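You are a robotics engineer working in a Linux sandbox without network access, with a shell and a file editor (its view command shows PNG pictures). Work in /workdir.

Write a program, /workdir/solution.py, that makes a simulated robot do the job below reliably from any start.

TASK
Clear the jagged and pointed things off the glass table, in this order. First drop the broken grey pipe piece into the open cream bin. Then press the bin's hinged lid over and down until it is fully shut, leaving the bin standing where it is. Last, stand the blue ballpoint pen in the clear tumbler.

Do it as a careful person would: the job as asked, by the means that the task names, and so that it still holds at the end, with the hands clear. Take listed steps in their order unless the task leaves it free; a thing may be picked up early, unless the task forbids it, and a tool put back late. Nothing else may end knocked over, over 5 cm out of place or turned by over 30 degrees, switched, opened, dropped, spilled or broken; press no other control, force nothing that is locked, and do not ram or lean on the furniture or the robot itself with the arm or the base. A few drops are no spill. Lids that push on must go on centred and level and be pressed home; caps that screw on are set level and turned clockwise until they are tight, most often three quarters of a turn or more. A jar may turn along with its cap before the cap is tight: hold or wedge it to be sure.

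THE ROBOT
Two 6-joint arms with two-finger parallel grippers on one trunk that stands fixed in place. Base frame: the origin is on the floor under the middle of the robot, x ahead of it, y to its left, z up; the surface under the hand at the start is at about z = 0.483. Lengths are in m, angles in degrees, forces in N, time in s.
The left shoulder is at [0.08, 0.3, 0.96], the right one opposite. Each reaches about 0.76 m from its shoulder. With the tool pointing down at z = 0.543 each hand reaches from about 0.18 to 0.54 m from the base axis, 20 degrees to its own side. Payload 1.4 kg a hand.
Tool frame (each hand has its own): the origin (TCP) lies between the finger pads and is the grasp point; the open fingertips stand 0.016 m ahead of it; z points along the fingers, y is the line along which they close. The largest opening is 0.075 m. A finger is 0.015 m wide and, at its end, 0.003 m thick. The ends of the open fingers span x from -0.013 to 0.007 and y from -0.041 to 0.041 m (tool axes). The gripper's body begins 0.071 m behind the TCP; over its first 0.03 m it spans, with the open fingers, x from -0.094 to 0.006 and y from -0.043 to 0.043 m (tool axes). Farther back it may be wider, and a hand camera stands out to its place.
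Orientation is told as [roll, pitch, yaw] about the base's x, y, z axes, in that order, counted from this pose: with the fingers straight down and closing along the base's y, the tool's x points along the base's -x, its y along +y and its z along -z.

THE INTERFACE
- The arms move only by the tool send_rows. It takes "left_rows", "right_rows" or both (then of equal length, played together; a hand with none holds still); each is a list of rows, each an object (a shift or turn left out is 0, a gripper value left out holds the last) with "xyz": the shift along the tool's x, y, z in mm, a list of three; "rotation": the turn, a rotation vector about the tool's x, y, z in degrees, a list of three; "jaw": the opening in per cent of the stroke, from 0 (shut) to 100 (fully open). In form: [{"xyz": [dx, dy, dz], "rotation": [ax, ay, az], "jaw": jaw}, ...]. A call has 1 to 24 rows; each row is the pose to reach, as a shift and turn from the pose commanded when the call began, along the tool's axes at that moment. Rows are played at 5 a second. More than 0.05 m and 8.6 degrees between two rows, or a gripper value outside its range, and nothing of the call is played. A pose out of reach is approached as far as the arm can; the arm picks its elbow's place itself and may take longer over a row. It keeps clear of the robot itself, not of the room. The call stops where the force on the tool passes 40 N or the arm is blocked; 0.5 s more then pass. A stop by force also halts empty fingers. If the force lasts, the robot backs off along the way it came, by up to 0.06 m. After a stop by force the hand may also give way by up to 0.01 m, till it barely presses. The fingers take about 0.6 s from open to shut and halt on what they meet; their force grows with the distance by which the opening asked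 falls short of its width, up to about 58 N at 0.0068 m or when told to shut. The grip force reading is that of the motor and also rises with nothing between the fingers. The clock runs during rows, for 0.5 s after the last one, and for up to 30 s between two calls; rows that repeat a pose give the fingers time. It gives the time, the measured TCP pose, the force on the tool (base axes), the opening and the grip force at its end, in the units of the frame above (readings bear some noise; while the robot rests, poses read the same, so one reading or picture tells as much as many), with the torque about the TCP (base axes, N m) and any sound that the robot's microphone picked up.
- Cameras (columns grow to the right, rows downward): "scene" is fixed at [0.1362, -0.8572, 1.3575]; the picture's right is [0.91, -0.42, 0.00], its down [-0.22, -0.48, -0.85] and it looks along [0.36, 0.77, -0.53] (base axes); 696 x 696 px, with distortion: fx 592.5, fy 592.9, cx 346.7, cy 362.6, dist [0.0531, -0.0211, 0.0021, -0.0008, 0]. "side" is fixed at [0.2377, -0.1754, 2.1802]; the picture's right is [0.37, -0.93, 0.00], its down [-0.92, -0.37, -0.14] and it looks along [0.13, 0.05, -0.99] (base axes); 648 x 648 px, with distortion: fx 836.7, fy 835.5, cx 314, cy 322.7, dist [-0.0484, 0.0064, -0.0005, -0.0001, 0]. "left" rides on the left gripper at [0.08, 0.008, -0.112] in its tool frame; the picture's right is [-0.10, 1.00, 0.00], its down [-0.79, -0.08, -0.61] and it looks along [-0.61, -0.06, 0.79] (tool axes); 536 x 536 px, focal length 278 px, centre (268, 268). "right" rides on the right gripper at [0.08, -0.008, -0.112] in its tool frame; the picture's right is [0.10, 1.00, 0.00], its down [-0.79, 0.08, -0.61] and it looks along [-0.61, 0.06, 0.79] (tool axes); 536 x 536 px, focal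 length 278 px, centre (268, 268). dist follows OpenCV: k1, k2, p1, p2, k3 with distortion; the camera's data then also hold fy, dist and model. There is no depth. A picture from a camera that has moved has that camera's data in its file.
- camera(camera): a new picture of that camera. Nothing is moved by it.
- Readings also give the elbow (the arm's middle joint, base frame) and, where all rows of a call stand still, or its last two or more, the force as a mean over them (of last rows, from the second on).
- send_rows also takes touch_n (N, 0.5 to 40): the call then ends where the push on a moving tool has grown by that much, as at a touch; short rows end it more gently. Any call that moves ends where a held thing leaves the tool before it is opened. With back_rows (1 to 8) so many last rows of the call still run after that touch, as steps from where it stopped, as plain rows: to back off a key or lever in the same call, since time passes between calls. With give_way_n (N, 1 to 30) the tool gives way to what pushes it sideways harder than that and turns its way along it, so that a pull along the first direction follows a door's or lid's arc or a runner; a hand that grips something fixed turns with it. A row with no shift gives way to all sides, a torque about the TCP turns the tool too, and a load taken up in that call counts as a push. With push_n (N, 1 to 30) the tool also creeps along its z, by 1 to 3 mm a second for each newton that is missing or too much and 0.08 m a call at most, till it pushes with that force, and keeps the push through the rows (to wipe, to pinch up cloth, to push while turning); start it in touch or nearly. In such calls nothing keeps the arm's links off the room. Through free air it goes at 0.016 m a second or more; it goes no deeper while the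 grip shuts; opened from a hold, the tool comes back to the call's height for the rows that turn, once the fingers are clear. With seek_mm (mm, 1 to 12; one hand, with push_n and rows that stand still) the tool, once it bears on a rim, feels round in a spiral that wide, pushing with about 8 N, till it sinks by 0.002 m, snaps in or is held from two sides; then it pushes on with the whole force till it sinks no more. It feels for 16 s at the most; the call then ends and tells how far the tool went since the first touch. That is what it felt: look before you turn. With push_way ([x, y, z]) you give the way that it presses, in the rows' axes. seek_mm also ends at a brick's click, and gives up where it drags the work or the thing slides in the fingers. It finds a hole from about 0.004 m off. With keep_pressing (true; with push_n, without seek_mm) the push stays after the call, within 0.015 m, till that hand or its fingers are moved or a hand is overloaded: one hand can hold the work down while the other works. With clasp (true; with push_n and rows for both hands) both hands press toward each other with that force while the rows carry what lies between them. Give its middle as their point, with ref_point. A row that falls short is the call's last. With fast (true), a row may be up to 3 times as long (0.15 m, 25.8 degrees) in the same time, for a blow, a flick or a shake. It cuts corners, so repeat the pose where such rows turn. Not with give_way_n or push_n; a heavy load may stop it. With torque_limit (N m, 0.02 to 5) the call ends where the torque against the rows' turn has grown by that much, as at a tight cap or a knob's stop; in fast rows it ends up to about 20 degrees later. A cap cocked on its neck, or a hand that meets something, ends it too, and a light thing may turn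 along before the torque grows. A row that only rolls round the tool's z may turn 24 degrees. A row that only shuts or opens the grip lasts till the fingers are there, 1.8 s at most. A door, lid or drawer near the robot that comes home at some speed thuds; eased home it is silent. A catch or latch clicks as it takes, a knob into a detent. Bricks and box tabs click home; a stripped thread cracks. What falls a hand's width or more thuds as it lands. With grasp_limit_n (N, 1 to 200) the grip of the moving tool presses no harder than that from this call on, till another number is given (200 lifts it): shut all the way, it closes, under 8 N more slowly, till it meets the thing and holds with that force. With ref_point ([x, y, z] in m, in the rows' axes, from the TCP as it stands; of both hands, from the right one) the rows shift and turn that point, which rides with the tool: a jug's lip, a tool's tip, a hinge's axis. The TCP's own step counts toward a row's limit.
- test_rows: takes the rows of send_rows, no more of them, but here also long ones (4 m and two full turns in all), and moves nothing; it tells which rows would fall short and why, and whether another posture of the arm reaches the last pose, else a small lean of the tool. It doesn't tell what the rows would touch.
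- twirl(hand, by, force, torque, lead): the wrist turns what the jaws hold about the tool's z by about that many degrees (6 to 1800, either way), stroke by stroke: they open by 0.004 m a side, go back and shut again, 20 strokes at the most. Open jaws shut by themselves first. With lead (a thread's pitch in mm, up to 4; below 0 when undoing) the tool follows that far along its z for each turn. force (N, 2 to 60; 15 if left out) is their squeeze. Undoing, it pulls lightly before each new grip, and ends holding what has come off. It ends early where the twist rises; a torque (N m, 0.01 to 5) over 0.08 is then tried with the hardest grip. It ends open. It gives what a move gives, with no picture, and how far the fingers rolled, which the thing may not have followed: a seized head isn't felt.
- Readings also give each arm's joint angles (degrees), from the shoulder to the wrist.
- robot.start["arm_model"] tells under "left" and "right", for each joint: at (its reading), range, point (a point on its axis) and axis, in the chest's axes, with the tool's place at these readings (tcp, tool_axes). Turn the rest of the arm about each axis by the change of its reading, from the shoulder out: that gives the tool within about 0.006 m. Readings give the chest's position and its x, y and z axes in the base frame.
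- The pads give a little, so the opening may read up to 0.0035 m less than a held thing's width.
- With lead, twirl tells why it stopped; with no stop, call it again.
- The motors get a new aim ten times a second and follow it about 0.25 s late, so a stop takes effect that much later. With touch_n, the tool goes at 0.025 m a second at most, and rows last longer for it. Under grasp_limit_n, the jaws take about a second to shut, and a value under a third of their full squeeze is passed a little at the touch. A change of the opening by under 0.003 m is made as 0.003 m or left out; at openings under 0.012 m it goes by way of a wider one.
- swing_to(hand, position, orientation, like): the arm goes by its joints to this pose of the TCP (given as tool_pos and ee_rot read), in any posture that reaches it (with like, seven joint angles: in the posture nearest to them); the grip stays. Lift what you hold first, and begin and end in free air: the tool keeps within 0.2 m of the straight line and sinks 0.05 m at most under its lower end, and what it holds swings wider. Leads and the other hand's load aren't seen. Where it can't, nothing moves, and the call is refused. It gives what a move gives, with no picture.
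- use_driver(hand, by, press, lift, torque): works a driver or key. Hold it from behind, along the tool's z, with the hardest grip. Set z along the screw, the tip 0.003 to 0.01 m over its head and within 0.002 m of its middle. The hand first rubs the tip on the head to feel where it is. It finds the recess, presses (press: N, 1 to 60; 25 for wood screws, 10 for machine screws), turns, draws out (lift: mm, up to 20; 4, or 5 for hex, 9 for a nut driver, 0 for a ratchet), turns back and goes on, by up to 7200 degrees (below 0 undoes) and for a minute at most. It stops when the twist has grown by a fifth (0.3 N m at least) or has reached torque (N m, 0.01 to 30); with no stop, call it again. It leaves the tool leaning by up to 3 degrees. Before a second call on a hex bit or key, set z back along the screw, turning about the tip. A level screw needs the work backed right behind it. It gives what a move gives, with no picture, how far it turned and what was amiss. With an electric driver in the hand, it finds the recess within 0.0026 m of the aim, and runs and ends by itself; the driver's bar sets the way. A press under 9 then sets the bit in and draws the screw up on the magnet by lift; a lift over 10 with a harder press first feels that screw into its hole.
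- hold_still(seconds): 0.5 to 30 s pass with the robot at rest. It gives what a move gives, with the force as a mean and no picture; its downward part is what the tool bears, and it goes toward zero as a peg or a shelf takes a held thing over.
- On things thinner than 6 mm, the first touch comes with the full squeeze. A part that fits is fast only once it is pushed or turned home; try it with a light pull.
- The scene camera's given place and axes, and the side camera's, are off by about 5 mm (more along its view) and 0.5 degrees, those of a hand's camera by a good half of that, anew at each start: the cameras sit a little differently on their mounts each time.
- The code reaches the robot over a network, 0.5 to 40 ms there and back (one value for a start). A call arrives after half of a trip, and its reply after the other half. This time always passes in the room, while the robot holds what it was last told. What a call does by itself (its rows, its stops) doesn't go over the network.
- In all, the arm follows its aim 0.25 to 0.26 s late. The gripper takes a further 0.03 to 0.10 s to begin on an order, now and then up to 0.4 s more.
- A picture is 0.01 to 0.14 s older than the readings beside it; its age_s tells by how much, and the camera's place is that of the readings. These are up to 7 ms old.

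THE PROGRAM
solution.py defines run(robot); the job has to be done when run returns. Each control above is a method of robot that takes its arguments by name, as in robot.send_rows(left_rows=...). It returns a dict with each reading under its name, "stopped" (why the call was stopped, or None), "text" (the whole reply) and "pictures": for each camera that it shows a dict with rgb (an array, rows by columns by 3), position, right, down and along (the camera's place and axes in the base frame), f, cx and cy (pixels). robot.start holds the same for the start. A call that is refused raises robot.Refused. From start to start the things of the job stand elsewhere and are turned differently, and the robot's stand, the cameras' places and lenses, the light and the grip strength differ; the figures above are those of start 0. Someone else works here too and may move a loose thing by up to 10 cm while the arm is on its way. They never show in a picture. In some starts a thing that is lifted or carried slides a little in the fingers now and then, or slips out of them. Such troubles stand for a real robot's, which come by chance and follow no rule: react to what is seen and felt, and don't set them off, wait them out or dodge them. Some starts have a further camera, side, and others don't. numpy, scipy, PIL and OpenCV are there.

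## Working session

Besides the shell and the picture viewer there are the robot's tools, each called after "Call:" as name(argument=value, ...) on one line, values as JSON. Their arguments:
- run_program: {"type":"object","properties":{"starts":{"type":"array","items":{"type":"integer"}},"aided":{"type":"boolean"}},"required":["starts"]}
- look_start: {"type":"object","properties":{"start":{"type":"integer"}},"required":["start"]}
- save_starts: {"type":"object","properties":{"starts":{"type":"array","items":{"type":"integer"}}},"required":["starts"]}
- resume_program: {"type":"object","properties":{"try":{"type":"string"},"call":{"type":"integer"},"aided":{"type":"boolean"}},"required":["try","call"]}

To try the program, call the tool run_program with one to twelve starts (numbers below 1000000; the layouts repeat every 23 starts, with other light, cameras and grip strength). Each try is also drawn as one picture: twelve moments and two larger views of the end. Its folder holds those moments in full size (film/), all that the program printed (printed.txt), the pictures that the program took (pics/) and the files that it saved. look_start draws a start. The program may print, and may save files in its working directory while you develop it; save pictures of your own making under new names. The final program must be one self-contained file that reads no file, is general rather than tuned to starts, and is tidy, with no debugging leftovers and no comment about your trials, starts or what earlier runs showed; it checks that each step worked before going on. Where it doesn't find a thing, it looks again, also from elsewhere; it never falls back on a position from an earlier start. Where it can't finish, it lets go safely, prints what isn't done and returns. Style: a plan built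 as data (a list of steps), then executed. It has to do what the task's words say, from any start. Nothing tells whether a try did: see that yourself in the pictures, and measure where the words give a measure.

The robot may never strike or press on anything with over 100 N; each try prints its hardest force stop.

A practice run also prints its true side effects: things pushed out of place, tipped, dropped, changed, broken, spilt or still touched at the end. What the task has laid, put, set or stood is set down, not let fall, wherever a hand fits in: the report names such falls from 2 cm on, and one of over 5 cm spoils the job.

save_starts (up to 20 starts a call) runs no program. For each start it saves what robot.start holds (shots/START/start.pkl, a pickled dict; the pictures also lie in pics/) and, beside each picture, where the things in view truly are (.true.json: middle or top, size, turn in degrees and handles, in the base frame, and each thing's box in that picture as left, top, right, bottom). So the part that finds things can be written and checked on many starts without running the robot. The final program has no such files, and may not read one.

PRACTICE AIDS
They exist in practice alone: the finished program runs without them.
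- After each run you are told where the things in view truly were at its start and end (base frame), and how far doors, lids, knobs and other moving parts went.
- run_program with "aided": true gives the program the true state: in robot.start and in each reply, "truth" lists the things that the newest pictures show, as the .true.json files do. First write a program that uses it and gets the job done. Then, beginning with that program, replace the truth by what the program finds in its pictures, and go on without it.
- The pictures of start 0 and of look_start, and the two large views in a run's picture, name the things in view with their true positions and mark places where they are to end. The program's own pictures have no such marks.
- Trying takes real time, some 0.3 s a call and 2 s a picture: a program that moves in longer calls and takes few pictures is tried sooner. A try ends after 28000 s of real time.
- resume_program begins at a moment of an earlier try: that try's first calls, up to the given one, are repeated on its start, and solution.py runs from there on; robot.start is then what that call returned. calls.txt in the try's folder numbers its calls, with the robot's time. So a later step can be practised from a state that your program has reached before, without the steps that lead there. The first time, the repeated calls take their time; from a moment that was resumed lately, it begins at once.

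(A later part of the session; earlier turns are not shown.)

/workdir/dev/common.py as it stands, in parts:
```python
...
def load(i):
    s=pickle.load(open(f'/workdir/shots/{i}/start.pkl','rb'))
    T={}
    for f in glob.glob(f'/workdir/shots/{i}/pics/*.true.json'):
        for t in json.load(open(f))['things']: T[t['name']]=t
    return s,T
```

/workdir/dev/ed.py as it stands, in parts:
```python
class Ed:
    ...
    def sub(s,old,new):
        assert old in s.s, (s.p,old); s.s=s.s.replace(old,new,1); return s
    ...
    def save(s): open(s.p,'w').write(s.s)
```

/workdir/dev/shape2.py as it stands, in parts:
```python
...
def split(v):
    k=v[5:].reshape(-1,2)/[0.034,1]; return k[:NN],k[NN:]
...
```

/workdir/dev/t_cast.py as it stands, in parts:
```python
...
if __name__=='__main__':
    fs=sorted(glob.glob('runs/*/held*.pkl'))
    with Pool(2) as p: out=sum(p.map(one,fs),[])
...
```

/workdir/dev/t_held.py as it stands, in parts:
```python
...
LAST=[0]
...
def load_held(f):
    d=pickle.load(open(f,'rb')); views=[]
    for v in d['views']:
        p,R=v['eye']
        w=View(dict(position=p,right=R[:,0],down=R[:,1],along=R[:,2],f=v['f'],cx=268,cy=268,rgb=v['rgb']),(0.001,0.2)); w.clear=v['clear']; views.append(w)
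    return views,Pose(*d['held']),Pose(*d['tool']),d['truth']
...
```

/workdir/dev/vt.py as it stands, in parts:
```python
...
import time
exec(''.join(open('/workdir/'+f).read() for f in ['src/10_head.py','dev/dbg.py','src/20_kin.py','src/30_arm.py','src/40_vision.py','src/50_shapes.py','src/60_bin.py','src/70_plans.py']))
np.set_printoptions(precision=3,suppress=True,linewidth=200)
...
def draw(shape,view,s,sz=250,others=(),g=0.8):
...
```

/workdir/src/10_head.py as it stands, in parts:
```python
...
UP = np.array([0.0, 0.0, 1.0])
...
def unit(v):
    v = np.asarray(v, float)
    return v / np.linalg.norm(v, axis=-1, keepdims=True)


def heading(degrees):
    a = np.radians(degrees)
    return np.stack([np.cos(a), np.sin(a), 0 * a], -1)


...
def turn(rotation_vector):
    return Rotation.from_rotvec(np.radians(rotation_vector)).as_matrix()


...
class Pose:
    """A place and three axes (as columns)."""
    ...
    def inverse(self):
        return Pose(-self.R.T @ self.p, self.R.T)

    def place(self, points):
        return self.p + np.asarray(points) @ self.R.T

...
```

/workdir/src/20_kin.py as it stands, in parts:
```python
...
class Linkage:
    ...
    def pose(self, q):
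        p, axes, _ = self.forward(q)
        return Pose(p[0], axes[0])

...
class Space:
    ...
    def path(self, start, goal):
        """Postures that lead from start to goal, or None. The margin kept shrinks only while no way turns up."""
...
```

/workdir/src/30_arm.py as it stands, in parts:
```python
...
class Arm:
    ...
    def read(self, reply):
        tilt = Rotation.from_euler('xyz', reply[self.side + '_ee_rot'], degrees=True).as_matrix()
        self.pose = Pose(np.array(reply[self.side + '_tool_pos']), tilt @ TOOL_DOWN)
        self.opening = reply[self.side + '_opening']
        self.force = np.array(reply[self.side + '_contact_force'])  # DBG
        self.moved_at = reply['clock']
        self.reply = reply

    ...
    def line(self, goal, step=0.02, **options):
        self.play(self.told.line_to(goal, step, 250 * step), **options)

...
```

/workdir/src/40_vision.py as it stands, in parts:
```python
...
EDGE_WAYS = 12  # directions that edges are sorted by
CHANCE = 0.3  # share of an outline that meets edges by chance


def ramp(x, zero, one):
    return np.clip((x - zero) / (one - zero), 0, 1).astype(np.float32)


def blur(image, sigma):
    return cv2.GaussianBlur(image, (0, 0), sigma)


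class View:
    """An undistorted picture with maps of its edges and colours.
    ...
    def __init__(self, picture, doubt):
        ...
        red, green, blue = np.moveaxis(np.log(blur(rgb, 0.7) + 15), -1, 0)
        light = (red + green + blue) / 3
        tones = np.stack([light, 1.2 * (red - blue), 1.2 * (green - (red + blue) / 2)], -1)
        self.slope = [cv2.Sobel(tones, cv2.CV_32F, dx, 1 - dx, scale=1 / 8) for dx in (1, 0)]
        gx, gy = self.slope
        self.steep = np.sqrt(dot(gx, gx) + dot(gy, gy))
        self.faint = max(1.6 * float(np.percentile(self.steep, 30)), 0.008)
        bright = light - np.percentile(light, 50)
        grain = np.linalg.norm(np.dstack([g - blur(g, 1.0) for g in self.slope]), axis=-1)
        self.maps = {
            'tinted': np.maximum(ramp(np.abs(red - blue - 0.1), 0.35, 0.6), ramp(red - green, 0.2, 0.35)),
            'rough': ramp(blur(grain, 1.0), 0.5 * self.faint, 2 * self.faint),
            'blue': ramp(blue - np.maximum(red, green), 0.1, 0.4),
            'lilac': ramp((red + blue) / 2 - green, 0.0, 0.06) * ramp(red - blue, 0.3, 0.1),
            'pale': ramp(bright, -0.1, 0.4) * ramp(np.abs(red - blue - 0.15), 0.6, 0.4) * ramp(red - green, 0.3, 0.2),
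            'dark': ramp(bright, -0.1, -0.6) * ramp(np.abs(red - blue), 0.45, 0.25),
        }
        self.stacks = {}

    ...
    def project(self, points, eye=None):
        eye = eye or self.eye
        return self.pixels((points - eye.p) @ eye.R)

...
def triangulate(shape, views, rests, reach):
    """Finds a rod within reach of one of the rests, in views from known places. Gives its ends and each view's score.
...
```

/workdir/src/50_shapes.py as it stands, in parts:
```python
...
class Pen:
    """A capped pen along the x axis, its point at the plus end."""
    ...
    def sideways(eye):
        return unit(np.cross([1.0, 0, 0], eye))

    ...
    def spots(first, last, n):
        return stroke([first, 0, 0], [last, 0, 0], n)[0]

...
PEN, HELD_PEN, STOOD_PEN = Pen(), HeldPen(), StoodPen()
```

```bash
cd /workdir; cat > dev/t_cast2.py <<'E'
exec(open('/workdir/dev/t_held.py').read().split("if __name__")[0])
import json,PIL.Image
out=pickle.load(open('dev/cast.pkl','rb'))
rows=[];names=[]
def est(rgb):
    r,g,b=np.moveaxis(np.log(blur(rgb.astype(np.float32),0.7)+15),-1,0)
    ok=rgb.max(-1)<245
    grip=np.s_[450:520,200:340]
    return r,g,b,[np.median((r-b)[grip]),np.median((g-(r+b)/2)[grip]),*np.percentile((r-b)[ok],[5,15,30,50]),np.percentile((b-np.maximum(r,g))[ok],85)]
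for o in out:
    if o['score']<0.4: continue
    d=pickle.load(open(o['f'],'rb')); v=d['views'][o['i']]; p,R=v['eye']
    r,g,b,e=est(v['rgb'])
    P=Pose(*o['pose'])
    def at(m,a,c,n):
        l=(P.place(Pen.spots(a,c,n))-p)@R; px=(l[:,:2]/l[:,2:]*v['f']+267.5).astype(np.float32)
        return cv2.remap(m,px[None,:,0],px[None,:,1],cv2.INTER_LINEAR).mean()
    bl=b-np.maximum(r,g); li=(r+b)/2-g
    rows.append([o['score'],at(bl,-0.026,-0.015,4),at(bl,-0.068,-0.063,3),at(li,0,0.04,6),at(r-b,0,0.04,6),at((r+g+b)/3,-0.026,-0.015,4),*e]); names.append(o['f'].split('/')[1])
rows=np.array(rows); names=np.array(names)
print('score band cap lilac barrelRB bandlight | gripRB gripG p5 p15 p30 p50 bl85')
for n in sorted(set(names)): print(n.ljust(18),rows[names==n].mean(0).round(2))
print(np.corrcoef(rows.T)[:6].round(2))
for n in ('091','095','106','110','155','158','160'):
    print(n,np.round(est(np.array(PIL.Image.open(f'runs/030_start46021/pics/{n}_right.png').convert('RGB')))[3],2))
E
time OMP_NUM_THREADS=1 python dev/t_cast2.py
```

```text
score band cap lilac barrelRB bandlight | gripRB gripG p5 p15 p30 p50 bl85
013_start1         [ 0.65  0.88  0.85  0.09 -0.15  4.55  0.04 -0.02 -0.08 -0.05  0.02  0.11  0.03]
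013_start2         [ 0.66  0.81  0.92  0.08 -0.11  4.69  0.06 -0.   -0.05 -0.02  0.04  0.13  0.  ]
013_start3         [ 0.61  0.57  0.49  0.06 -0.02  4.44  0.15  0.02 -0.02  0.04  0.1   0.16 -0.06]
014_start0         [ 0.58  0.39  0.41  0.1   0.09  4.28  0.19 -0.   -0.01  0.07  0.15  0.21 -0.07]
014_start4         [ 0.7   0.76  0.49  0.06 -0.01  4.53  0.21  0.02  0.07  0.14  0.2   0.26 -0.14]
014_start5         [ 0.6   0.4   0.64  0.11  0.13  4.16  0.22 -0.01  0.07  0.13  0.19  0.27 -0.13]
014_start6         [ 0.73  0.61  0.54  0.07 -0.04  4.2   0.15  0.03 -0.04  0.03  0.1   0.16 -0.04]
014_start7         [ 0.6   0.34  0.76  0.08  0.12  4.2   0.18  0.   -0.02  0.07  0.14  0.21 -0.07]
014_start8         [ 0.68  0.63  0.68  0.08  0.04  4.26  0.17  0.01  0.05  0.12  0.19  0.25 -0.12]
015_start10        [ 0.75  0.71  0.67  0.07 -0.01  4.41  0.22  0.03  0.04  0.13  0.19  0.24 -0.13]
015_start12        [ 0.61  0.55  0.67  0.07 -0.1   4.61  0.15  0.02 -0.04  0.03  0.11  0.18 -0.04]
015_start13        [ 0.67  0.52  0.64  0.1   0.07  4.4   0.25  0.    0.08  0.14  0.2   0.27 -0.14]
015_start14        [ 0.64  0.52  0.71  0.08 -0.04  4.24  0.13  0.02 -0.08 -0.02  0.08  0.14  0.  ]
015_start15        [ 0.66  0.55  0.72  0.09  0.04  4.27  0.2   0.01 -0.01  0.06  0.15  0.23 -0.06]
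015_start9         [ 0.65  0.42  0.64  0.06  0.07  4.07  0.17  0.03 -0.04  0.03  0.14  0.2  -0.05]
016_start17        [ 0.71  0.63  0.58  0.04 -0.1   4.17  0.07  0.04 -0.07 -0.01  0.03  0.08 -0.03]
016_start18        [ 0.55  0.48  0.07  0.1   0.07  4.06  0.17  0.01  0.03  0.1   0.15  0.22 -0.1 ]
016_start19        [ 0.63  0.84  0.66  0.06 -0.15  4.62  0.01  0.01 -0.12 -0.08 -0.02  0.07  0.03]
016_start20        [ 0.64  0.53  0.39  0.08  0.05  4.17  0.17  0.01  0.01  0.04  0.13  0.22 -0.05]
016_start21        [ 0.47  0.41 -0.11  0.1   0.08  4.39  0.25 -0.01  0.04  0.12  0.22  0.29 -0.12]
016_start22        [ 0.62  0.58  0.38  0.09  0.15  4.56  0.43 -0.    0.15  0.23  0.33  0.41 -0.23]
019_start10        [ 0.8   0.73  0.68  0.07 -0.01  4.6   0.22  0.03  0.05  0.13  0.19  0.24 -0.13]
019_start11        [ 0.65  0.5   0.41  0.09  0.16  4.19  0.34  0.03  0.11  0.22  0.29  0.34 -0.22]
019_start15        [ 0.63  0.48  0.62  0.08  0.05  4.46  0.16  0.   -0.01  0.06  0.14  0.25 -0.06]
019_start16        [ 0.53  0.46  0.13  0.07  0.05  4.27  0.23  0.02  0.01  0.12  0.19  0.23 -0.13]
019_start17        [ 0.57  0.61  0.36  0.07 -0.01  4.18  0.09  0.03 -0.03  0.05  0.1   0.16 -0.07]
019_start19        [ 0.62  0.88  0.87  0.07 -0.16  4.54  0.01 -0.   -0.13 -0.09 -0.02  0.07  0.04]
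019_start9         [ 0.65  0.42  0.78  0.07  0.11  4.15  0.17  0.03 -0.05  0.04  0.13  0.19 -0.05]
020_start0         [ 0.67  0.41  0.6   0.11  0.06  4.45  0.14 -0.    0.01  0.07  0.14  0.2  -0.07]
020_start1         [ 0.66  0.56  0.63  0.11 -0.09  4.46  0.06 -0.01 -0.08 -0.02  0.05  0.13  0.01]
020_start2         [ 0.63  0.43  0.69  0.11  0.1   4.21  0.23 -0.01  0.05  0.12  0.21  0.27 -0.12]
020_start3         [ 0.62  0.57  0.36  0.07 -0.01  4.17  0.12  0.02  0.01  0.08  0.13  0.19 -0.08]
020_start4         [ 0.72  0.78  0.53  0.06 -0.01  4.53  0.21  0.02  0.07  0.13  0.2   0.26 -0.13]
020_start5         [ 0.69  0.47  0.52  0.11  0.1   4.23  0.26 -0.01  0.08  0.15  0.22  0.28 -0.15]
020_start6         [ 0.71  0.7   0.48  0.08  0.    4.42  0.19  0.01  0.04  0.11  0.17  0.21 -0.11]
021_start13        [ 0.68  0.49  0.58  0.1   0.11  4.24  0.23 -0.    0.1   0.15  0.21  0.27 -0.15]
021_start14        [ 0.71  0.57  0.66  0.08 -0.05  4.19  0.13  0.02 -0.09 -0.02  0.08  0.14  0.  ]
021_start18        [ 0.62  0.5   0.25  0.09  0.06  4.03  0.18  0.01  0.05  0.11  0.16  0.21 -0.11]
021_start19        [ 0.57  0.87  0.7   0.07 -0.2   4.72 -0.   -0.   -0.13 -0.1  -0.03  0.06  0.05]
021_start20        [ 0.7   0.5   0.59  0.09  0.04  4.2   0.2   0.02  0.    0.07  0.16  0.23 -0.07]
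021_start7         [ 0.67  0.79  0.29  0.08 -0.05  4.73  0.09 -0.01 -0.01  0.04  0.1   0.16 -0.04]
021_start8         [ 0.66  0.54  0.45  0.08  0.09  4.17  0.24  0.02  0.09  0.17  0.24  0.27 -0.17]
022_start103       [ 0.62  0.62  0.42  0.08 -0.03  4.34  0.22  0.02 -0.03  0.09  0.16  0.22 -0.09]
022_start104       [ 0.64  0.47  0.65  0.08  0.04  4.38  0.12  0.01 -0.01  0.05  0.13  0.2  -0.06]
022_start106       [ 0.63  0.4   0.67  0.07  0.13  4.22  0.27  0.03  0.06  0.14  0.23  0.29 -0.14]
022_start107       [ 0.62  0.24  0.6   0.14  0.15  4.39  0.29 -0.02  0.13  0.17  0.27  0.33 -0.17]
022_start110       [ 0.64  0.43  0.52  0.1   0.08  4.16  0.2   0.    0.04  0.11  0.19  0.27 -0.11]
022_start112       [ 0.7   0.71  0.75  0.07  0.01  4.47  0.15  0.01  0.08  0.12  0.16  0.22 -0.12]
023_start100       [ 0.76  0.64  0.66  0.1  -0.05  4.08  0.12  0.01 -0.08 -0.01  0.09  0.13 -0.01]
023_start101       [ 0.68  0.44  0.46  0.1   0.12  4.23  0.22  0.02  0.05  0.14  0.2   0.25 -0.14]
023_start102       [ 0.7   0.71  0.84  0.09 -0.1   4.35  0.1  -0.01 -0.07  0.    0.08  0.13 -0.01]
023_start105       [ 0.68  0.49  0.61  0.1   0.06  4.37  0.25  0.    0.04  0.12  0.21  0.28 -0.12]
023_start109       [ 0.56  0.4   0.41  0.1   0.07  3.94  0.16 -0.01 -0.03  0.05  0.12  0.18 -0.05]
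023_start112       [ 0.73  0.72  0.38  0.07 -0.    4.62  0.18  0.01  0.09  0.13  0.19  0.26 -0.13]
027_start46009     [ 0.62  0.38  0.35  0.08  0.14  4.07  0.25  0.02  0.11  0.2   0.26  0.31 -0.2 ]
027_start46010     [ 0.61  0.5   0.7   0.08  0.01  4.19  0.16 -0.    0.    0.06  0.12  0.18 -0.06]
029_start46010     [ 0.76  0.7   0.72  0.08 -0.07  3.92  0.1  -0.   -0.03  0.02  0.08  0.13 -0.03]
[[ 1.    0.32  0.42  0.04 -0.16 -0.01  0.08  0.12  0.12  0.09  0.08  0.03 -0.08]
 [ 0.32  1.    0.29 -0.32 -0.74  0.51 -0.45 -0.03 -0.33 -0.42 -0.48 -0.44  0.39]
 [ 0.42  0.29  1.   -0.08 -0.29  0.3  -0.21 -0.13 -0.23 -0.29 -0.28 -0.24  0.3 ]
 [ 0.04 -0.32 -0.08  1.    0.31 -0.19  0.3  -0.54  0.27  0.25  0.3   0.32 -0.2 ]
 [-0.16 -0.74 -0.29  0.31  1.   -0.45  0.65  0.03  0.67  0.74  0.76  0.76 -0.72]
 [-0.01  0.51  0.3  -0.19 -0.45  1.   -0.19 -0.18 -0.08 -0.18 -0.19 -0.09  0.17]]
091 [ 0.33  0.02  0.13  0.21  0.26  0.32 -0.21]
095 [ 0.23  0.02  0.16  0.21  0.27  0.34 -0.21]
106 [ 0.32  0.02  0.12  0.21  0.27  0.35 -0.21]
110 [ 0.26  0.03  0.18  0.22  0.27  0.33 -0.22]
155 [ 0.32  0.03  0.11  0.16  0.25  0.32 -0.16]
158 [ 0.29  0.03  0.15  0.24  0.29  0.34 -0.24]
160 [ 0.29  0.03  0.15  0.24  0.29  0.34 -0.24]
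real	0m9.686s
user	0m8.807s
sys	0m0.453s
```

```bash
cd /workdir; ls dev/*.py; ls shots | wc -l; ls shots | tr '\n' ' '; cat dev/common.py; cat dev/t_nod.py | head -60; cat dev/ed.py
```

```text
dev/base0.py
dev/bin_geo.py
dev/build.py
dev/common.py
dev/dbg.py
dev/e.py
dev/ed.py
dev/exp_hand.py
dev/exp_lid.py
dev/exp_view.py
dev/geo.py
dev/kin0.py
dev/lib1.py
dev/lint.py
dev/mont.py
dev/shape.py
dev/shape2.py
dev/t_cast.py
dev/t_cast2.py
dev/t_held.py
dev/t_held_false.py
dev/t_hull.py
dev/t_inbin.py
dev/t_maps.py
dev/t_nod.py
dev/t_pen.py
dev/t_pen_plan.py
dev/t_pipe_parts.py
dev/t_pipe_plan.py
dev/t_pipe_rests.py
dev/t_reach.py
dev/t_replay.py
dev/t_rest.py
dev/t_rough.py
dev/t_survey.py
dev/t_survey2.py
dev/t_tight.py
dev/t_up.py
dev/t_why.py
dev/v2.py
dev/verify.py
dev/vt.py
64
0 1 10 100 101 102 103 1031 104 105 106 107 108 109 11 110 111 112 113 114 115 116 117 118 119 12 120 121 122 13 14 15 16 17 18 19 2 20 2032 21 22 223 3 3033 324 4 4034 425 46010 5 5035 526 6 6036 627 7 7037 728 8 8038 829 9 9039 930 import pickle,json,glob,numpy as np
def load(i):
    s=pickle.load(open(f'/workdir/shots/{i}/start.pkl','rb'))
    T={}
    for f in glob.glob(f'/workdir/shots/{i}/pics/*.true.json'):
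        for t in json.load(open(f))['things']: T[t['name']]=t
    return s,T
exec(open('/workdir/dev/vt.py').read())
import json,PIL.Image
f='/workdir/runs/022_start112/pics/145_left'
pic=json.load(open(f+'.json')); pic=pic.get('camera',pic) if isinstance(pic.get('camera'),dict) else pic
print(pic)
pic['rgb']=np.array(PIL.Image.open(f+'.png').convert('RGB'))
view=View(pic,(0.008,3.5)); last=Pose(np.array([0.256,0.105,0.483]),np.eye(3)); eye=view.eye
sight=unit(last.p-eye.p); print(sight)
for nod in (-8,-4,0,4,8):
    t=time.time()
    s=search(TUMBLER,view,last.p[:2]-0.045,last.p[:2]+0.045,TUMBLER.rests,Pose(eye.p,turn(nod*unit(np.cross(UP,sight)))@eye.R))
    print(nod,np.array([a.score for a in s[:3]]),1000*(s[0].pose.p-last.p),1000*(s[0].eye.p-eye.p),turn_of(s[0].eye.R@eye.R.T),round(time.time()-t,2))
for a,b in itertools.product((-7,0,7),(-7,0,7)):
    s=search(TUMBLER,view,last.p[:2]-0.045,last.p[:2]+0.045,TUMBLER.rests,eye@Pose(np.zeros(3),turn([a,b,0])))
    print(a,b,np.array([a.score for a in s[:3]]),1000*(s[0].pose.p-last.p),1000*(s[0].eye.p-eye.p),turn_of(s[0].eye.R@eye.R.T))
class Ed:
    def __init__(s,p): s.p='/workdir/src/'+p; s.s=open(s.p).read()
    def sub(s,old,new):
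        assert old in s.s, (s.p,old); s.s=s.s.replace(old,new,1); return s
    def between(s,a,b,new):
        i=s.s.index(a); j=s.s.index(b,i) if b else len(s.s); s.s=s.s[:i]+new+s.s[j:]; return s
    def save(s): open(s.p,'w').write(s.s)
```

```bash
cd /workdir; cat dev/t_held_false.py; cat dev/t_pen.py; cat dev/t_survey2.py; cp -r src dev/src_v2; cp solution.py dev/solution_v2.py
```

```text
exec(open('/workdir/dev/t_held.py').read().split("if __name__")[0])
from multiprocessing import Pool
def one(f):
    views,held,tool,T=load_held(f)
    grip=np.array([held.inverse().p[0],0,0])
    def swung(angle):
        axes=turn([0,angle,0])@held.R
        return Pose(held.place(grip)-axes@grip,axes)
    rests=[swung(a) for a in range(-42,43,6)]
    ends,sc=triangulate(HELD_PEN,views,rests,0.045); out=[sum(sc)]
    seen=LAST[0]; gone=[]
    for v,s in zip(views,seen):
        mask=np.zeros(v.clear.shape,np.uint8); a,b=v.project(s.pose.place([[-0.074,0,0],[0.074,0,0]]))
        cv2.line(mask,a.astype(int).tolist(),b.astype(int).tolist(),1,int(0.016*278/np.linalg.norm(s.pose.p-v.eye.p)))
        p,R=v.eye.p,v.eye.R
        w=View(dict(position=p,right=R[:,0],down=R[:,1],along=R[:,2],f=v.focal[0],cx=268,cy=268,rgb=cv2.inpaint(v.rgb.astype(np.uint8),mask,3,cv2.INPAINT_TELEA)),(0.001,0.2)); w.clear=v.clear; gone.append(w)
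    out.append(sum(triangulate(HELD_PEN,gone,rests,0.045)[1]))
    for k in (0,1):
        e,s=triangulate(HELD_PEN,[gone[j] if j==k else views[j] for j in (0,1)],rests,0.045); out+=[sum(s),1000*np.linalg.norm(e.mean(0)-ends.mean(0))]
    return out
with Pool(2) as p: r=np.array(p.map(one,sorted(glob.glob('runs/02*/held*.pkl'))[::2]))
for name,c in zip(['true','gone','first gone','err','second gone','err'],r.T): print(name,np.percentile(c,[0,10,50,90,100]).round(2))
import os; os.environ['OMP_NUM_THREADS']='1'; os.environ['OPENBLAS_NUM_THREADS']='1'
exec(open('/workdir/dev/vt.py').read()); exec(open('/workdir/src/80_job.py').read())
cv2.setNumThreads(1)
from multiprocessing import Pool
def pic(path):
    d=json.load(open(path+'.json')); d['rgb']=cv2.imread(path+'.png')[...,::-1]; return d
class V1(Pen):
    def patches(self, eye):
        around = [self.spots(-0.07, 0.07, 8) + s * 0.014 * self.sideways(eye) for s in (-1, 1)]
        around = np.vstack(around + [self.spots(-0.085, -0.077, 2), self.spots(-0.005, 0.02, 3)])
        return [('blue', 0.2, self.spots(-0.069, -0.062, 2)), ('blue', 0.3, self.spots(-0.027, -0.014, 4)),
                ('pale', 0.12, self.spots(-0.057, -0.033, 5)),
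                ('lilac', 0.1, self.spots(-0.008, 0.055, 8)), ('blue', -0.6, around)]
class V2(Pen):
    def patches(self, eye):
        around = np.vstack([self.spots(-0.07, 0.07, 8) + s * 0.014 * self.sideways(eye) for s in (-1, 1)])
        return [('blue', 0.2, self.spots(-0.069, -0.062, 2)), ('blue', 0.3, self.spots(-0.027, -0.014, 4)),
                ('blue', -0.25, self.spots(-0.083, -0.074, 2)), ('blue', -0.25, self.spots(-0.007, 0.01, 3)),
                ('pale', 0.1, self.spots(-0.057, -0.033, 5)),
                ('lilac', 0.1, self.spots(-0.008, 0.055, 8)), ('blue', -0.5, around)]
VARS={'v0':PEN,'v1':V1(),'v2':V2(),'held':HELD_PEN}
if os.environ.get('VARS'): VARS={k:VARS[k] for k in os.environ['VARS'].split(',')}
def P(x,y,yaw): return Pose(np.array([x,y,0.4877]),turn(yaw*UP))
items=[(i,None,None) for i in sorted(int(os.path.basename(d)) for d in glob.glob('shots/*'))]
items+=[(16,[f'runs/016_start16/pics/{n}' for n in ns],P(0.373,-0.04,-109)) for ns in (('116_scene','117_side'),('166_scene','167_side'),('122_left',),('174_right',),('190_left',),('207_left',),('140_right',),('146_left',),('152_right',),('157_left',),('159_left',))]
items+=[(19,[f'runs/016_start19/pics/{n}' for n in ('112_scene','113_side')],P(0.441,-0.096,138))]
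def one(it):
    i,files,tp=it
    s,T=load(i); job=Job(Fake(s)); b=true_pose('bin',T); B=Bin(b.p,bearing(b.R[:,0]),0 if files else LID_OPEN)
    views=[]
    for name,p in ([(f.split('_')[-1],pic(f)) for f in files] if files else [(c,s['pictures'][c]) for c in ('scene','side')]):
        fixed=name in ('scene','side'); v=View(p,FIXED_DOUBT if fixed else HAND_DOUBT)
        for a in job.arms:
            if fixed: v.hide_balls(*a.balls(a.rest if files else None))
            elif a.side==name:
                for c in hand_hulls(0.03): v.hide((v.eye@a.mount.inverse()).place(c))
        if fixed:
            for c in B.hulls(): v.hide(c)
        views.append(v)
    tp=tp or true_pose('pen',T); out={}
    for k,sh in VARS.items():
        out[k]=[]
        for v in views:
            f=search(sh,v,(0.16,-0.42),(0.7,0.28),sh.rests)
            ok=[x.pose.near(tp,0.04,15) for x in f]
            out[k].append((max([x.score for x,o in zip(f,ok) if o]+[0]),max([x.score for x,o in zip(f,ok) if not o and not x.pose.near(tp,0.06,15)]+[0]),max([x.score for x,o in zip(f,ok) if not o and x.pose.near(tp,0.06,15)]+[0])))
    return out
if __name__=='__main__':
    with Pool(2) as p: res=p.map(one,items,1)
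    pickle.dump((items,res),open('dev/pen_res.pkl','wb'))
    for k in VARS:
        a=np.array([r[k] for it,r in zip(items,res) if not it[1]])
        print(k)
        for c,n in enumerate(('scene','side')): print(' ',n,'true',np.percentile(a[:,c,0],[5,15,25,50,75]).round(2),'false',np.percentile(a[:,c,1],[50,75,90,97,100]).round(2),'shifted',np.percentile(a[:,c,2],[90,100]).round(2), 'wrong first',((a[:,c,1]>a[:,c,0])&(a[:,c,1]>0.5)).sum())
        print('  ',' | '.join(' '.join('%.2f/%.2f'%x[:2] for x in r[k]) for it,r in zip(items,res) if it[1]))
import os; os.environ['OMP_NUM_THREADS']='1'; os.environ['OPENBLAS_NUM_THREADS']='1'
exec(open('/workdir/dev/vt.py').read()); exec(open('/workdir/src/80_job.py').read())
cv2.setNumThreads(1)
from multiprocessing import Pool
def DBG_TRUTH(r): pass
def one(i):
    s,T=load(i); rb=Fake(s); rb.camera=lambda camera: s; job=Job(rb); t=time.time()
    views=[job.view(c) for c in job.fixed]; job.find_bin(views)
    if not job.bin: return f'{i} NO BIN'
    b=true_pose('bin',T); line=f'{i:5d} bin e{1000*np.linalg.norm((job.bin.foot-b.p)[:2]):3.0f} d{(job.bin.front-bearing(b.R[:,0])+180)%360-180:3.0f} t{time.time()-t:2.0f}'
    for view, corners in itertools.product(views, job.bin.hulls()): view.hide(corners)
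    for n in ('pipe','pen','tum'):
        t=time.time(); sh=SH[n]; tp=true_pose(n,T); seen=[search(sh,v,*WORK_AREA,sh.rests) for v in views]; pl=agreed(sh,seen)
        good=[max([x.score for x in f if x.pose.near(tp,0.04,180 if n=='tum' else 15)]+[0]) for f in seen]
        bad=[max([x.score for x in f if not x.pose.near(tp,0.04,180 if n=='tum' else 15)]+[0]) for f in seen]
        line+=f' | {n} '+' '.join('%.2f/%.2f'%x for x in zip(good,bad))+(' MISS' if not pl else ' WRONG' if not pl.near(tp,0.03,15) else f' e{1000*np.linalg.norm((pl.p-tp.p)[:2]):2.0f}')+f' t{time.time()-t:2.0f}'
    return line
if __name__=='__main__':
    ids=[int(a) for a in sys.argv[1:]] or sorted(int(d) for d in os.listdir('/workdir/shots'))
    with Pool(2) as p:
        for l in p.imap(one,ids): print(l,flush=True)
```

```bash
cd /workdir; python - <<'E'
import sys; sys.path.insert(0,'dev')
from ed import Ed
Ed('40_vision.py').sub("""CHANCE = 0.3  # share of an outline that meets edges by chance
""","""CHANCE = 0.3  # share of an outline that meets edges by chance
NEUTRAL = 0.08  # by how much red exceeds blue in a picture's greyer parts, given white light
""").sub("""        grain = np.linalg""","""        warmth = np.clip(np.percentile(red - blue, 30) - NEUTRAL, 0, 0.25)
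        grain = np.linalg""").sub("ramp(blue - np.maximum(red, green), 0.1, 0.4)","ramp(blue - np.maximum(red - warmth, green - warmth / 2), 0.1, 0.4)").sub("* ramp(red - blue, 0.3, 0.1)","* ramp(red - blue - warmth, 0.3, 0.1)").save()
E
cat > dev/t_wb.py <<'E'
import os; os.environ['OMP_NUM_THREADS']='1'; os.environ['OPENBLAS_NUM_THREADS']='1'
exec(open('/workdir/dev/t_held.py').read().split("if __name__")[0])
cv2.setNumThreads(1)
from multiprocessing import Pool
def one(job):
    global NEUTRAL
    f,NEUTRAL=job
    views,held,tool,T=load_held(f)
    grip=np.array([held.inverse().p[0],0,0])
    def swung(angle):
        axes=turn([0,angle,0])@held.R
        return Pose(held.place(grip)-axes@grip,axes)
    rests=[swung(a) for a in range(-42,43,6)]
    ends,sc=triangulate(HELD_PEN,views,rests,0.045); out=[sum(sc)]
    seen=LAST[0]; gone=[]
    for v,s in zip(views,seen):
        mask=np.zeros(v.clear.shape,np.uint8); a,b=v.project(s.pose.place([[-0.074,0,0],[0.074,0,0]]))
        cv2.line(mask,a.astype(int).tolist(),b.astype(int).tolist(),1,int(0.02*278/np.linalg.norm(s.pose.p-v.eye.p)))
        p,R=v.eye.p,v.eye.R
        w=View(dict(position=p,right=R[:,0],down=R[:,1],along=R[:,2],f=v.focal[0],cx=268,cy=268,rgb=cv2.inpaint(v.rgb.astype(np.uint8),mask,3,cv2.INPAINT_TELEA)),(0.001,0.2)); w.clear=v.clear; gone.append(w)
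    out.append(sum(triangulate(HELD_PEN,gone,rests,0.045)[1]))
    tp=T.get('ballpoint pen'); out+=list(1000*(tool.place(ends).mean(0)-tp['centre'])) if tp else [np.nan]*3
    return out+list(1000*ends.ravel())
fs=sorted(glob.glob('runs/02*/held*.pkl')+glob.glob('runs/019*/held*.pkl'))
fs=[f for f in fs][::2]+glob.glob('runs/016_start21/held*.pkl')+glob.glob('runs/016_start18/held*.pkl')
res={}
for n in (9,0.08,0.0):
    with Pool(2) as p: r=res[n]=np.array(p.map(one,[(f,n) for f in fs]))
    print(n,len(r),'true',np.percentile(r[:,0],[0,3,10,25,50,90]).round(2),'gone',np.percentile(r[:,1],[50,90,97,100]).round(2),'err',np.nanpercentile(np.linalg.norm(r[:,2:5],axis=1),[50,90]).round(1),'vs old',np.percentile(np.abs(r[:,5:]-res[9][:,5:]).max(1),[50,90,100]).round(1),flush=True)
pickle.dump((fs,res),open('dev/wb.pkl','wb'))
for k in np.argsort(res[9][:,0])[:10]: print(fs[k],[res[n][k,0].round(2) for n in res])
E
time python dev/t_wb.py
```

```text
9 64 true [0.74 0.93 0.98 1.18 1.3  1.46] gone [0.18 0.35 0.45 0.48] err [10.6 22.7] vs old [0. 0. 0.]
0.08 64 true [0.89 0.95 1.11 1.19 1.34 1.5 ] gone [0.2  0.38 0.47 0.52] err [10.2 22.6] vs old [ 1.9  6.1 26.8]
0.0 64 true [0.9  0.94 1.11 1.19 1.3  1.44] gone [0.23 0.4  0.49 0.55] err [ 9.  22.7] vs old [ 3.1 15.2 30.3]
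runs/016_start21/held26.pkl [np.float64(0.74), np.float64(0.89), np.float64(0.93)]
runs/016_start21/held22.pkl [np.float64(0.87), np.float64(0.95), np.float64(0.9)]
runs/019_start17/held13.pkl [np.float64(0.94), np.float64(0.94), np.float64(0.94)]
runs/016_start21/held14.pkl [np.float64(0.95), np.float64(1.05), np.float64(1.1)]
runs/027_start46009/held19.pkl [np.float64(0.97), np.float64(1.17), np.float64(1.22)]
runs/027_start46009/held11.pkl [np.float64(0.97), np.float64(1.22), np.float64(1.19)]
runs/016_start18/held24.pkl [np.float64(0.97), np.float64(0.98), np.float64(1.02)]
runs/019_start16/held15.pkl [np.float64(0.98), np.float64(1.1), np.float64(1.04)]
runs/016_start21/held18.pkl [np.float64(1.0), np.float64(1.12), np.float64(1.17)]
runs/016_start18/held20.pkl [np.float64(1.02), np.float64(1.1), np.float64(1.1)]
real	5m49.955s
user	9m13.468s
sys	0m28.853s
```

```bash
cd /workdir; cat > dev/t_wb2.py <<'E'
exec(open('/workdir/dev/t_held.py').read().split("if __name__")[0])
fs,res=pickle.load(open('dev/wb.pkl','rb'))
d=np.abs(res[0.08][:,5:]-res[9][:,5:]).max(1); ims=[]
for k in np.argsort(-d)[:6]:
    f=fs[k]; print(f,d[k].round(),[(res[n][k,0].round(2),res[n][k,2:5].round()) for n in (9,0.08)]); col=[]
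    for NEUTRAL in (9,0.08):
        views,held,tool,T=load_held(f)
        grip=np.array([held.inverse().p[0],0,0])
        def swung(angle):
            axes=turn([0,angle,0])@held.R
            return Pose(held.place(grip)-axes@grip,axes)
        ends,sc=triangulate(HELD_PEN,views,[swung(a) for a in range(-42,43,6)],0.045)
        print('   ',np.round(sc,2))
        col+=[draw(PEN,v,s,280) for v,s in zip(views,LAST[0])]
    ims.append(np.vstack(col))
cv2.imwrite('dev/m1.jpg',np.hstack(ims))
E
OMP_NUM_THREADS=1 python dev/t_wb2.py
```

```text
runs/016_start18/held20.pkl 27.0 [(np.float64(1.02), array([ 3.,  8., -7.])), (np.float64(1.1), array([  4.,  14., -14.]))]
    [0.51 0.51]
    [0.57 0.53]
runs/016_start21/held26.pkl 25.0 [(np.float64(0.74), array([-1., -0., -9.])), (np.float64(0.89), array([-1., -2.,  4.]))]
    [0.42 0.32]
    [0.48 0.41]
runs/027_start46009/held19.pkl 12.0 [(np.float64(0.97), array([ 3.,  9., -6.])), (np.float64(1.17), array([ 0., 10., -2.]))]
    [0.33 0.64]
    [0.56 0.61]
runs/016_start21/held22.pkl 11.0 [(np.float64(0.87), array([-3., -1., -1.])), (np.float64(0.95), array([-1., -3.,  4.]))]
    [0.42 0.45]
    [0.48 0.47]
runs/022_start110/held13.pkl 7.0 [(np.float64(1.27), array([-7.,  2., -3.])), (np.float64(1.35), array([-6.,  3., -7.]))]
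    [0.65 0.62]
    [0.72 0.63]
runs/023_start102/held19.pkl 7.0 [(np.float64(1.34), array([ 2.,  9., -5.])), (np.float64(1.34), array([ 1., 10., -2.]))]
    [0.64 0.7 ]
    [0.64 0.7 ]
```

View /workdir/dev/m1.jpg

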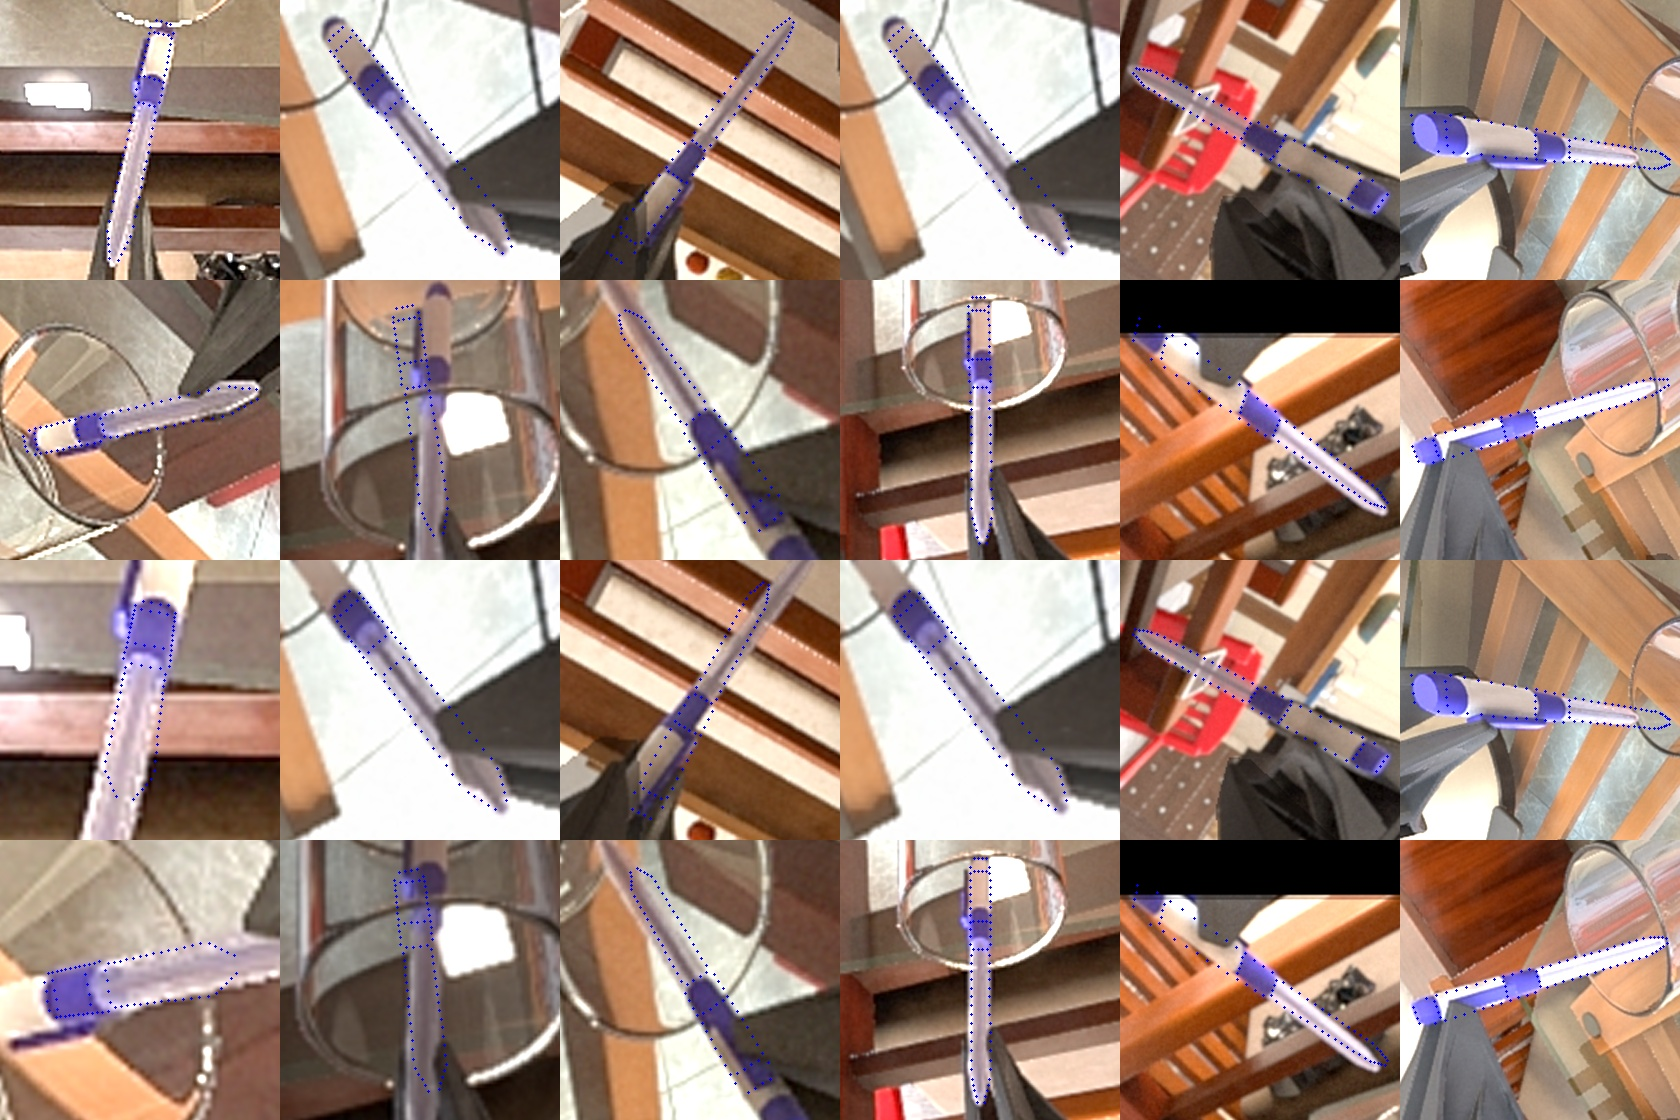

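```bash
cd /workdir; cat > dev/t_wb3.py <<'E'
import os; os.environ['OMP_NUM_THREADS']='1'; os.environ['OPENBLAS_NUM_THREADS']='1'
exec(open('/workdir/dev/t_held.py').read().split("if __name__")[0])
cv2.setNumThreads(1)
from multiprocessing import Pool
class V(HeldPen):
    def __init__(s,w,off): s.w,s.off=w,off
    def patches(self,eye):
        sleeve=np.vstack([self.spots(-0.057,-0.033,3)+s*self.off*self.sideways(eye) for s in (-1,1)])
        return super().patches(eye)+[('blue',self.w,sleeve)]
VARS={'old':(9,HELD_PEN),'wb':(0.08,HELD_PEN),'wb.2':(0.08,V(-0.2,0.003)),'wb.35':(0.08,V(-0.35,0.003))}
def one(job):
    global NEUTRAL
    f,name=job; NEUTRAL,shape=VARS[name]
    views,held,tool,T=load_held(f)
    grip=np.array([held.inverse().p[0],0,0])
    def swung(angle):
        axes=turn([0,angle,0])@held.R
        return Pose(held.place(grip)-axes@grip,axes)
    ends,sc=triangulate(shape,views,[swung(a) for a in range(-42,43,6)],0.045)
    tp=T.get('ballpoint pen'); w=tool.place(ends); d=unit(w[1]-w[0])
    if not tp: return [sum(sc),np.nan,np.nan,*(1000*w.ravel())]
    t=np.radians(tp['tilt']); true=heading(tp['yaw'])*np.cos(t)+np.sign(d[2])*np.sin(t)*UP
    ang=min(np.degrees(np.arccos(min(1,abs(d@(true*k))))) for k in ([1,1,1],[-1,-1,1]))
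    return [sum(sc),ang,1000*np.linalg.norm(w.mean(0)-tp['centre']),*(1000*w.ravel())]
if __name__=='__main__':
    fs=sorted(glob.glob('runs/*/held*.pkl'))
    res=pickle.load(open('dev/wb3.pkl','rb')) if os.path.exists('dev/wb3.pkl') else {}
    for n in sys.argv[1:]:
        with Pool(2) as p: r=res[n]=np.array(p.map(one,[(f,n) for f in fs]))
        print(n,len(r),'true',np.percentile(r[:,0],[0,3,10,25,50,90]).round(2),'ang',np.nanpercentile(r[:,1],[50,90,97,100]).round(1),'err',np.nanpercentile(r[:,2],[50,90,100]).round(1),flush=True)
        pickle.dump(res,open('dev/wb3.pkl','wb'))
E
time python dev/t_wb3.py old wb wb.2
```

```text
old 202 true [0.74 0.95 1.02 1.21 1.3  1.46] ang [ 2.7  7.3  9.3 23.3] err [ 9.7 20.9 33.8]
wb 202 true [0.89 1.   1.14 1.22 1.33 1.47] ang [ 2.9  7.4 10.2 23.9] err [ 9.5 21.2 33.8]
wb.2 202 true [0.74 0.96 1.07 1.16 1.31 1.44] ang [ 2.9  6.8  9.2 23.9] err [ 9.6 20.7 33. ]
real	9m14.614s
user	15m1.115s
sys	0m42.514s
```

```bash
cd /workdir; diff -r src dev/src_v2; cmp solution.py dev/solution_v2.py && echo same_solution; cat > dev/t_wb4.py <<'E'
import pickle,glob,numpy as np
np.set_printoptions(precision=2,suppress=True,linewidth=200)
res=pickle.load(open('dev/wb3.pkl','rb')); fs=sorted(glob.glob('runs/*/held*.pkl'))
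print(list(res))
d=np.abs(res['wb.2'][:,3:]-res['old'][:,3:]).max(1); d1=np.abs(res['wb'][:,3:]-res['old'][:,3:]).max(1)
print('wb.2 vs old',np.percentile(d,[50,90,97,100]),'wb vs old',np.percentile(d1,[50,90,97,100]))
for k in np.argsort(-np.maximum(d,d1))[:12]: print(fs[k].ljust(34),d1[k].round(),d[k].round(),*[res[n][k,:3] for n in res])
print('lowest')
for k in np.argsort(np.minimum(res['old'][:,0],res['wb.2'][:,0]))[:14]: print(fs[k].ljust(34),*[res[n][k,:3] for n in res])
E
python dev/t_wb4.py
```

```text
diff -r src/40_vision.py dev/src_v2/40_vision.py
5d4
< NEUTRAL = 0.08  # by how much red exceeds blue in a picture's greyer parts, given white light
45d43
<         warmth = np.clip(np.percentile(red - blue, 30) - NEUTRAL, 0, 0.25)
50,51c48,49
<             'blue': ramp(blue - np.maximum(red - warmth, green - warmth / 2), 0.1, 0.4),
<             'lilac': ramp((red + blue) / 2 - green, 0.0, 0.06) * ramp(red - blue - warmth, 0.3, 0.1),
---
>             'blue': ramp(blue - np.maximum(red, green), 0.1, 0.4),
>             'lilac': ramp((red + blue) / 2 - green, 0.0, 0.06) * ramp(red - blue, 0.3, 0.1),
same_solution
['old', 'wb', 'wb.2']
wb.2 vs old [ 3.04  7.06 14.93 46.98] wb vs old [ 1.76  6.22 11.27 30.19]
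runs/015_start12/held23.pkl        4.0 47.0 [ 0.95  3.84 30.69] [ 0.95  4.63 27.51] [1.19 1.9  9.01]
runs/019_start17/held13.pkl        0.0 35.0 [ 0.94  3.16 22.75] [ 0.94  3.16 22.75] [ 0.96  6.06 25.25]
runs/027_start46010/held19.pkl     30.0 16.0 [ 1.01  7.37 15.13] [ 1.16  1.68 22.25] [ 1.07  6.12 18.67]
runs/016_start18/held20.pkl        30.0 1.0 [ 1.02  1.66 11.27] [ 1.1  15.82 20.55] [ 1.05  1.49 11.88]
runs/016_start21/held26.pkl        26.0 19.0 [0.74 4.67 9.33] [0.89 7.03 4.64] [0.74 0.96 3.94]
runs/019_start19/held22.pkl        0.0 16.0 [ 1.36  5.72 16.08] [ 1.36  5.72 16.08] [ 1.35  0.6  11.56]
runs/019_start17/held17.pkl        0.0 15.0 [ 1.    4.36 15.3 ] [ 1.    4.36 15.3 ] [ 0.98  4.26 11.36]
runs/022_start107/held19.pkl       9.0 15.0 [ 0.98  1.85 14.37] [ 1.14  3.04 17.71] [ 1.06  3.19 13.91]
runs/027_start46009/held19.pkl     14.0 4.0 [ 0.97  7.97 11.68] [ 1.17  8.82 10.12] [ 1.08  5.07 11.17]
runs/023_start109/held11.pkl       4.0 14.0 [1.16 9.26 8.12] [1.24 8.05 7.82] [1.09 1.51 4.37]
runs/027_start46010/held15.pkl     1.0 14.0 [ 1.17  1.75 17.55] [ 1.18  2.44 17.18] [ 1.18  5.6  13.84]
runs/016_start22/held25.pkl        13.0 13.0 [ 1.17  4.84 14.51] [1.38 2.17 4.41] [1.38 2.17 4.41]
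lowest
runs/016_start21/held26.pkl        [0.74 4.67 9.33] [0.89 7.03 4.64] [0.74 0.96 3.94]
runs/016_start21/held22.pkl        [0.87 1.6  3.21] [0.95 3.25 4.76] [0.85 0.55 3.79]
runs/013_start3/held09.pkl         [0.92 8.2  9.61] [0.97 3.63 8.92] [0.86 3.7  8.88]
runs/013_start3/held22.pkl         [1.01 2.7  4.66] [ 1.02  4.39 11.85] [0.88 5.44 7.9 ]
runs/013_start3/held20.pkl         [0.98 6.81 6.03] [1.01 6.81 6.11] [0.9  5.77 1.07]
runs/027_start46009/held15.pkl     [ 0.92  2.71 10.25] [1.19 2.27 9.19] [1.1  1.16 9.13]
runs/019_start17/held13.pkl        [ 0.94  3.16 22.75] [ 0.94  3.16 22.75] [ 0.96  6.06 25.25]
runs/016_start21/held14.pkl        [0.95 0.47 6.24] [1.05 2.2  4.25] [1.01 1.79 6.32]
runs/021_start19/held15.pkl        [1.02 1.01 8.56] [1.02 1.01 8.56] [0.95 1.82 7.67]
runs/015_start12/held23.pkl        [ 0.95  3.84 30.69] [ 0.95  4.63 27.51] [1.19 1.9  9.01]
runs/027_start46009/held19.pkl     [ 0.97  7.97 11.68] [ 1.17  8.82 10.12] [ 1.08  5.07 11.17]
runs/027_start46009/held11.pkl     [0.97 2.21 8.19] [1.22 1.1  8.09] [1.22 0.94 8.7 ]
runs/016_start19/held29.pkl        [1.21 6.99 7.07] [1.21 6.99 7.07] [0.97 7.05 7.15]
runs/016_start18/held24.pkl        [ 0.97  2.01 14.92] [ 0.98  2.14 11.83] [ 0.98  2.14 11.83]
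```

```bash
cd /workdir; sed -i "s/^cv2.setNumThreads(1)$/cv2.setNumThreads(1); NEUTRAL=float(os.environ.get('NEUTRAL',NEUTRAL))/" dev/t_pen.py; for n in 9 0.08; do echo NEUTRAL $n; NEUTRAL=$n VARS=v0 timeout 280 python dev/t_pen.py; cp dev/pen_res.pkl dev/pen_res_$n.pkl; done
```

```text
NEUTRAL 9
NEUTRAL 0.08
```

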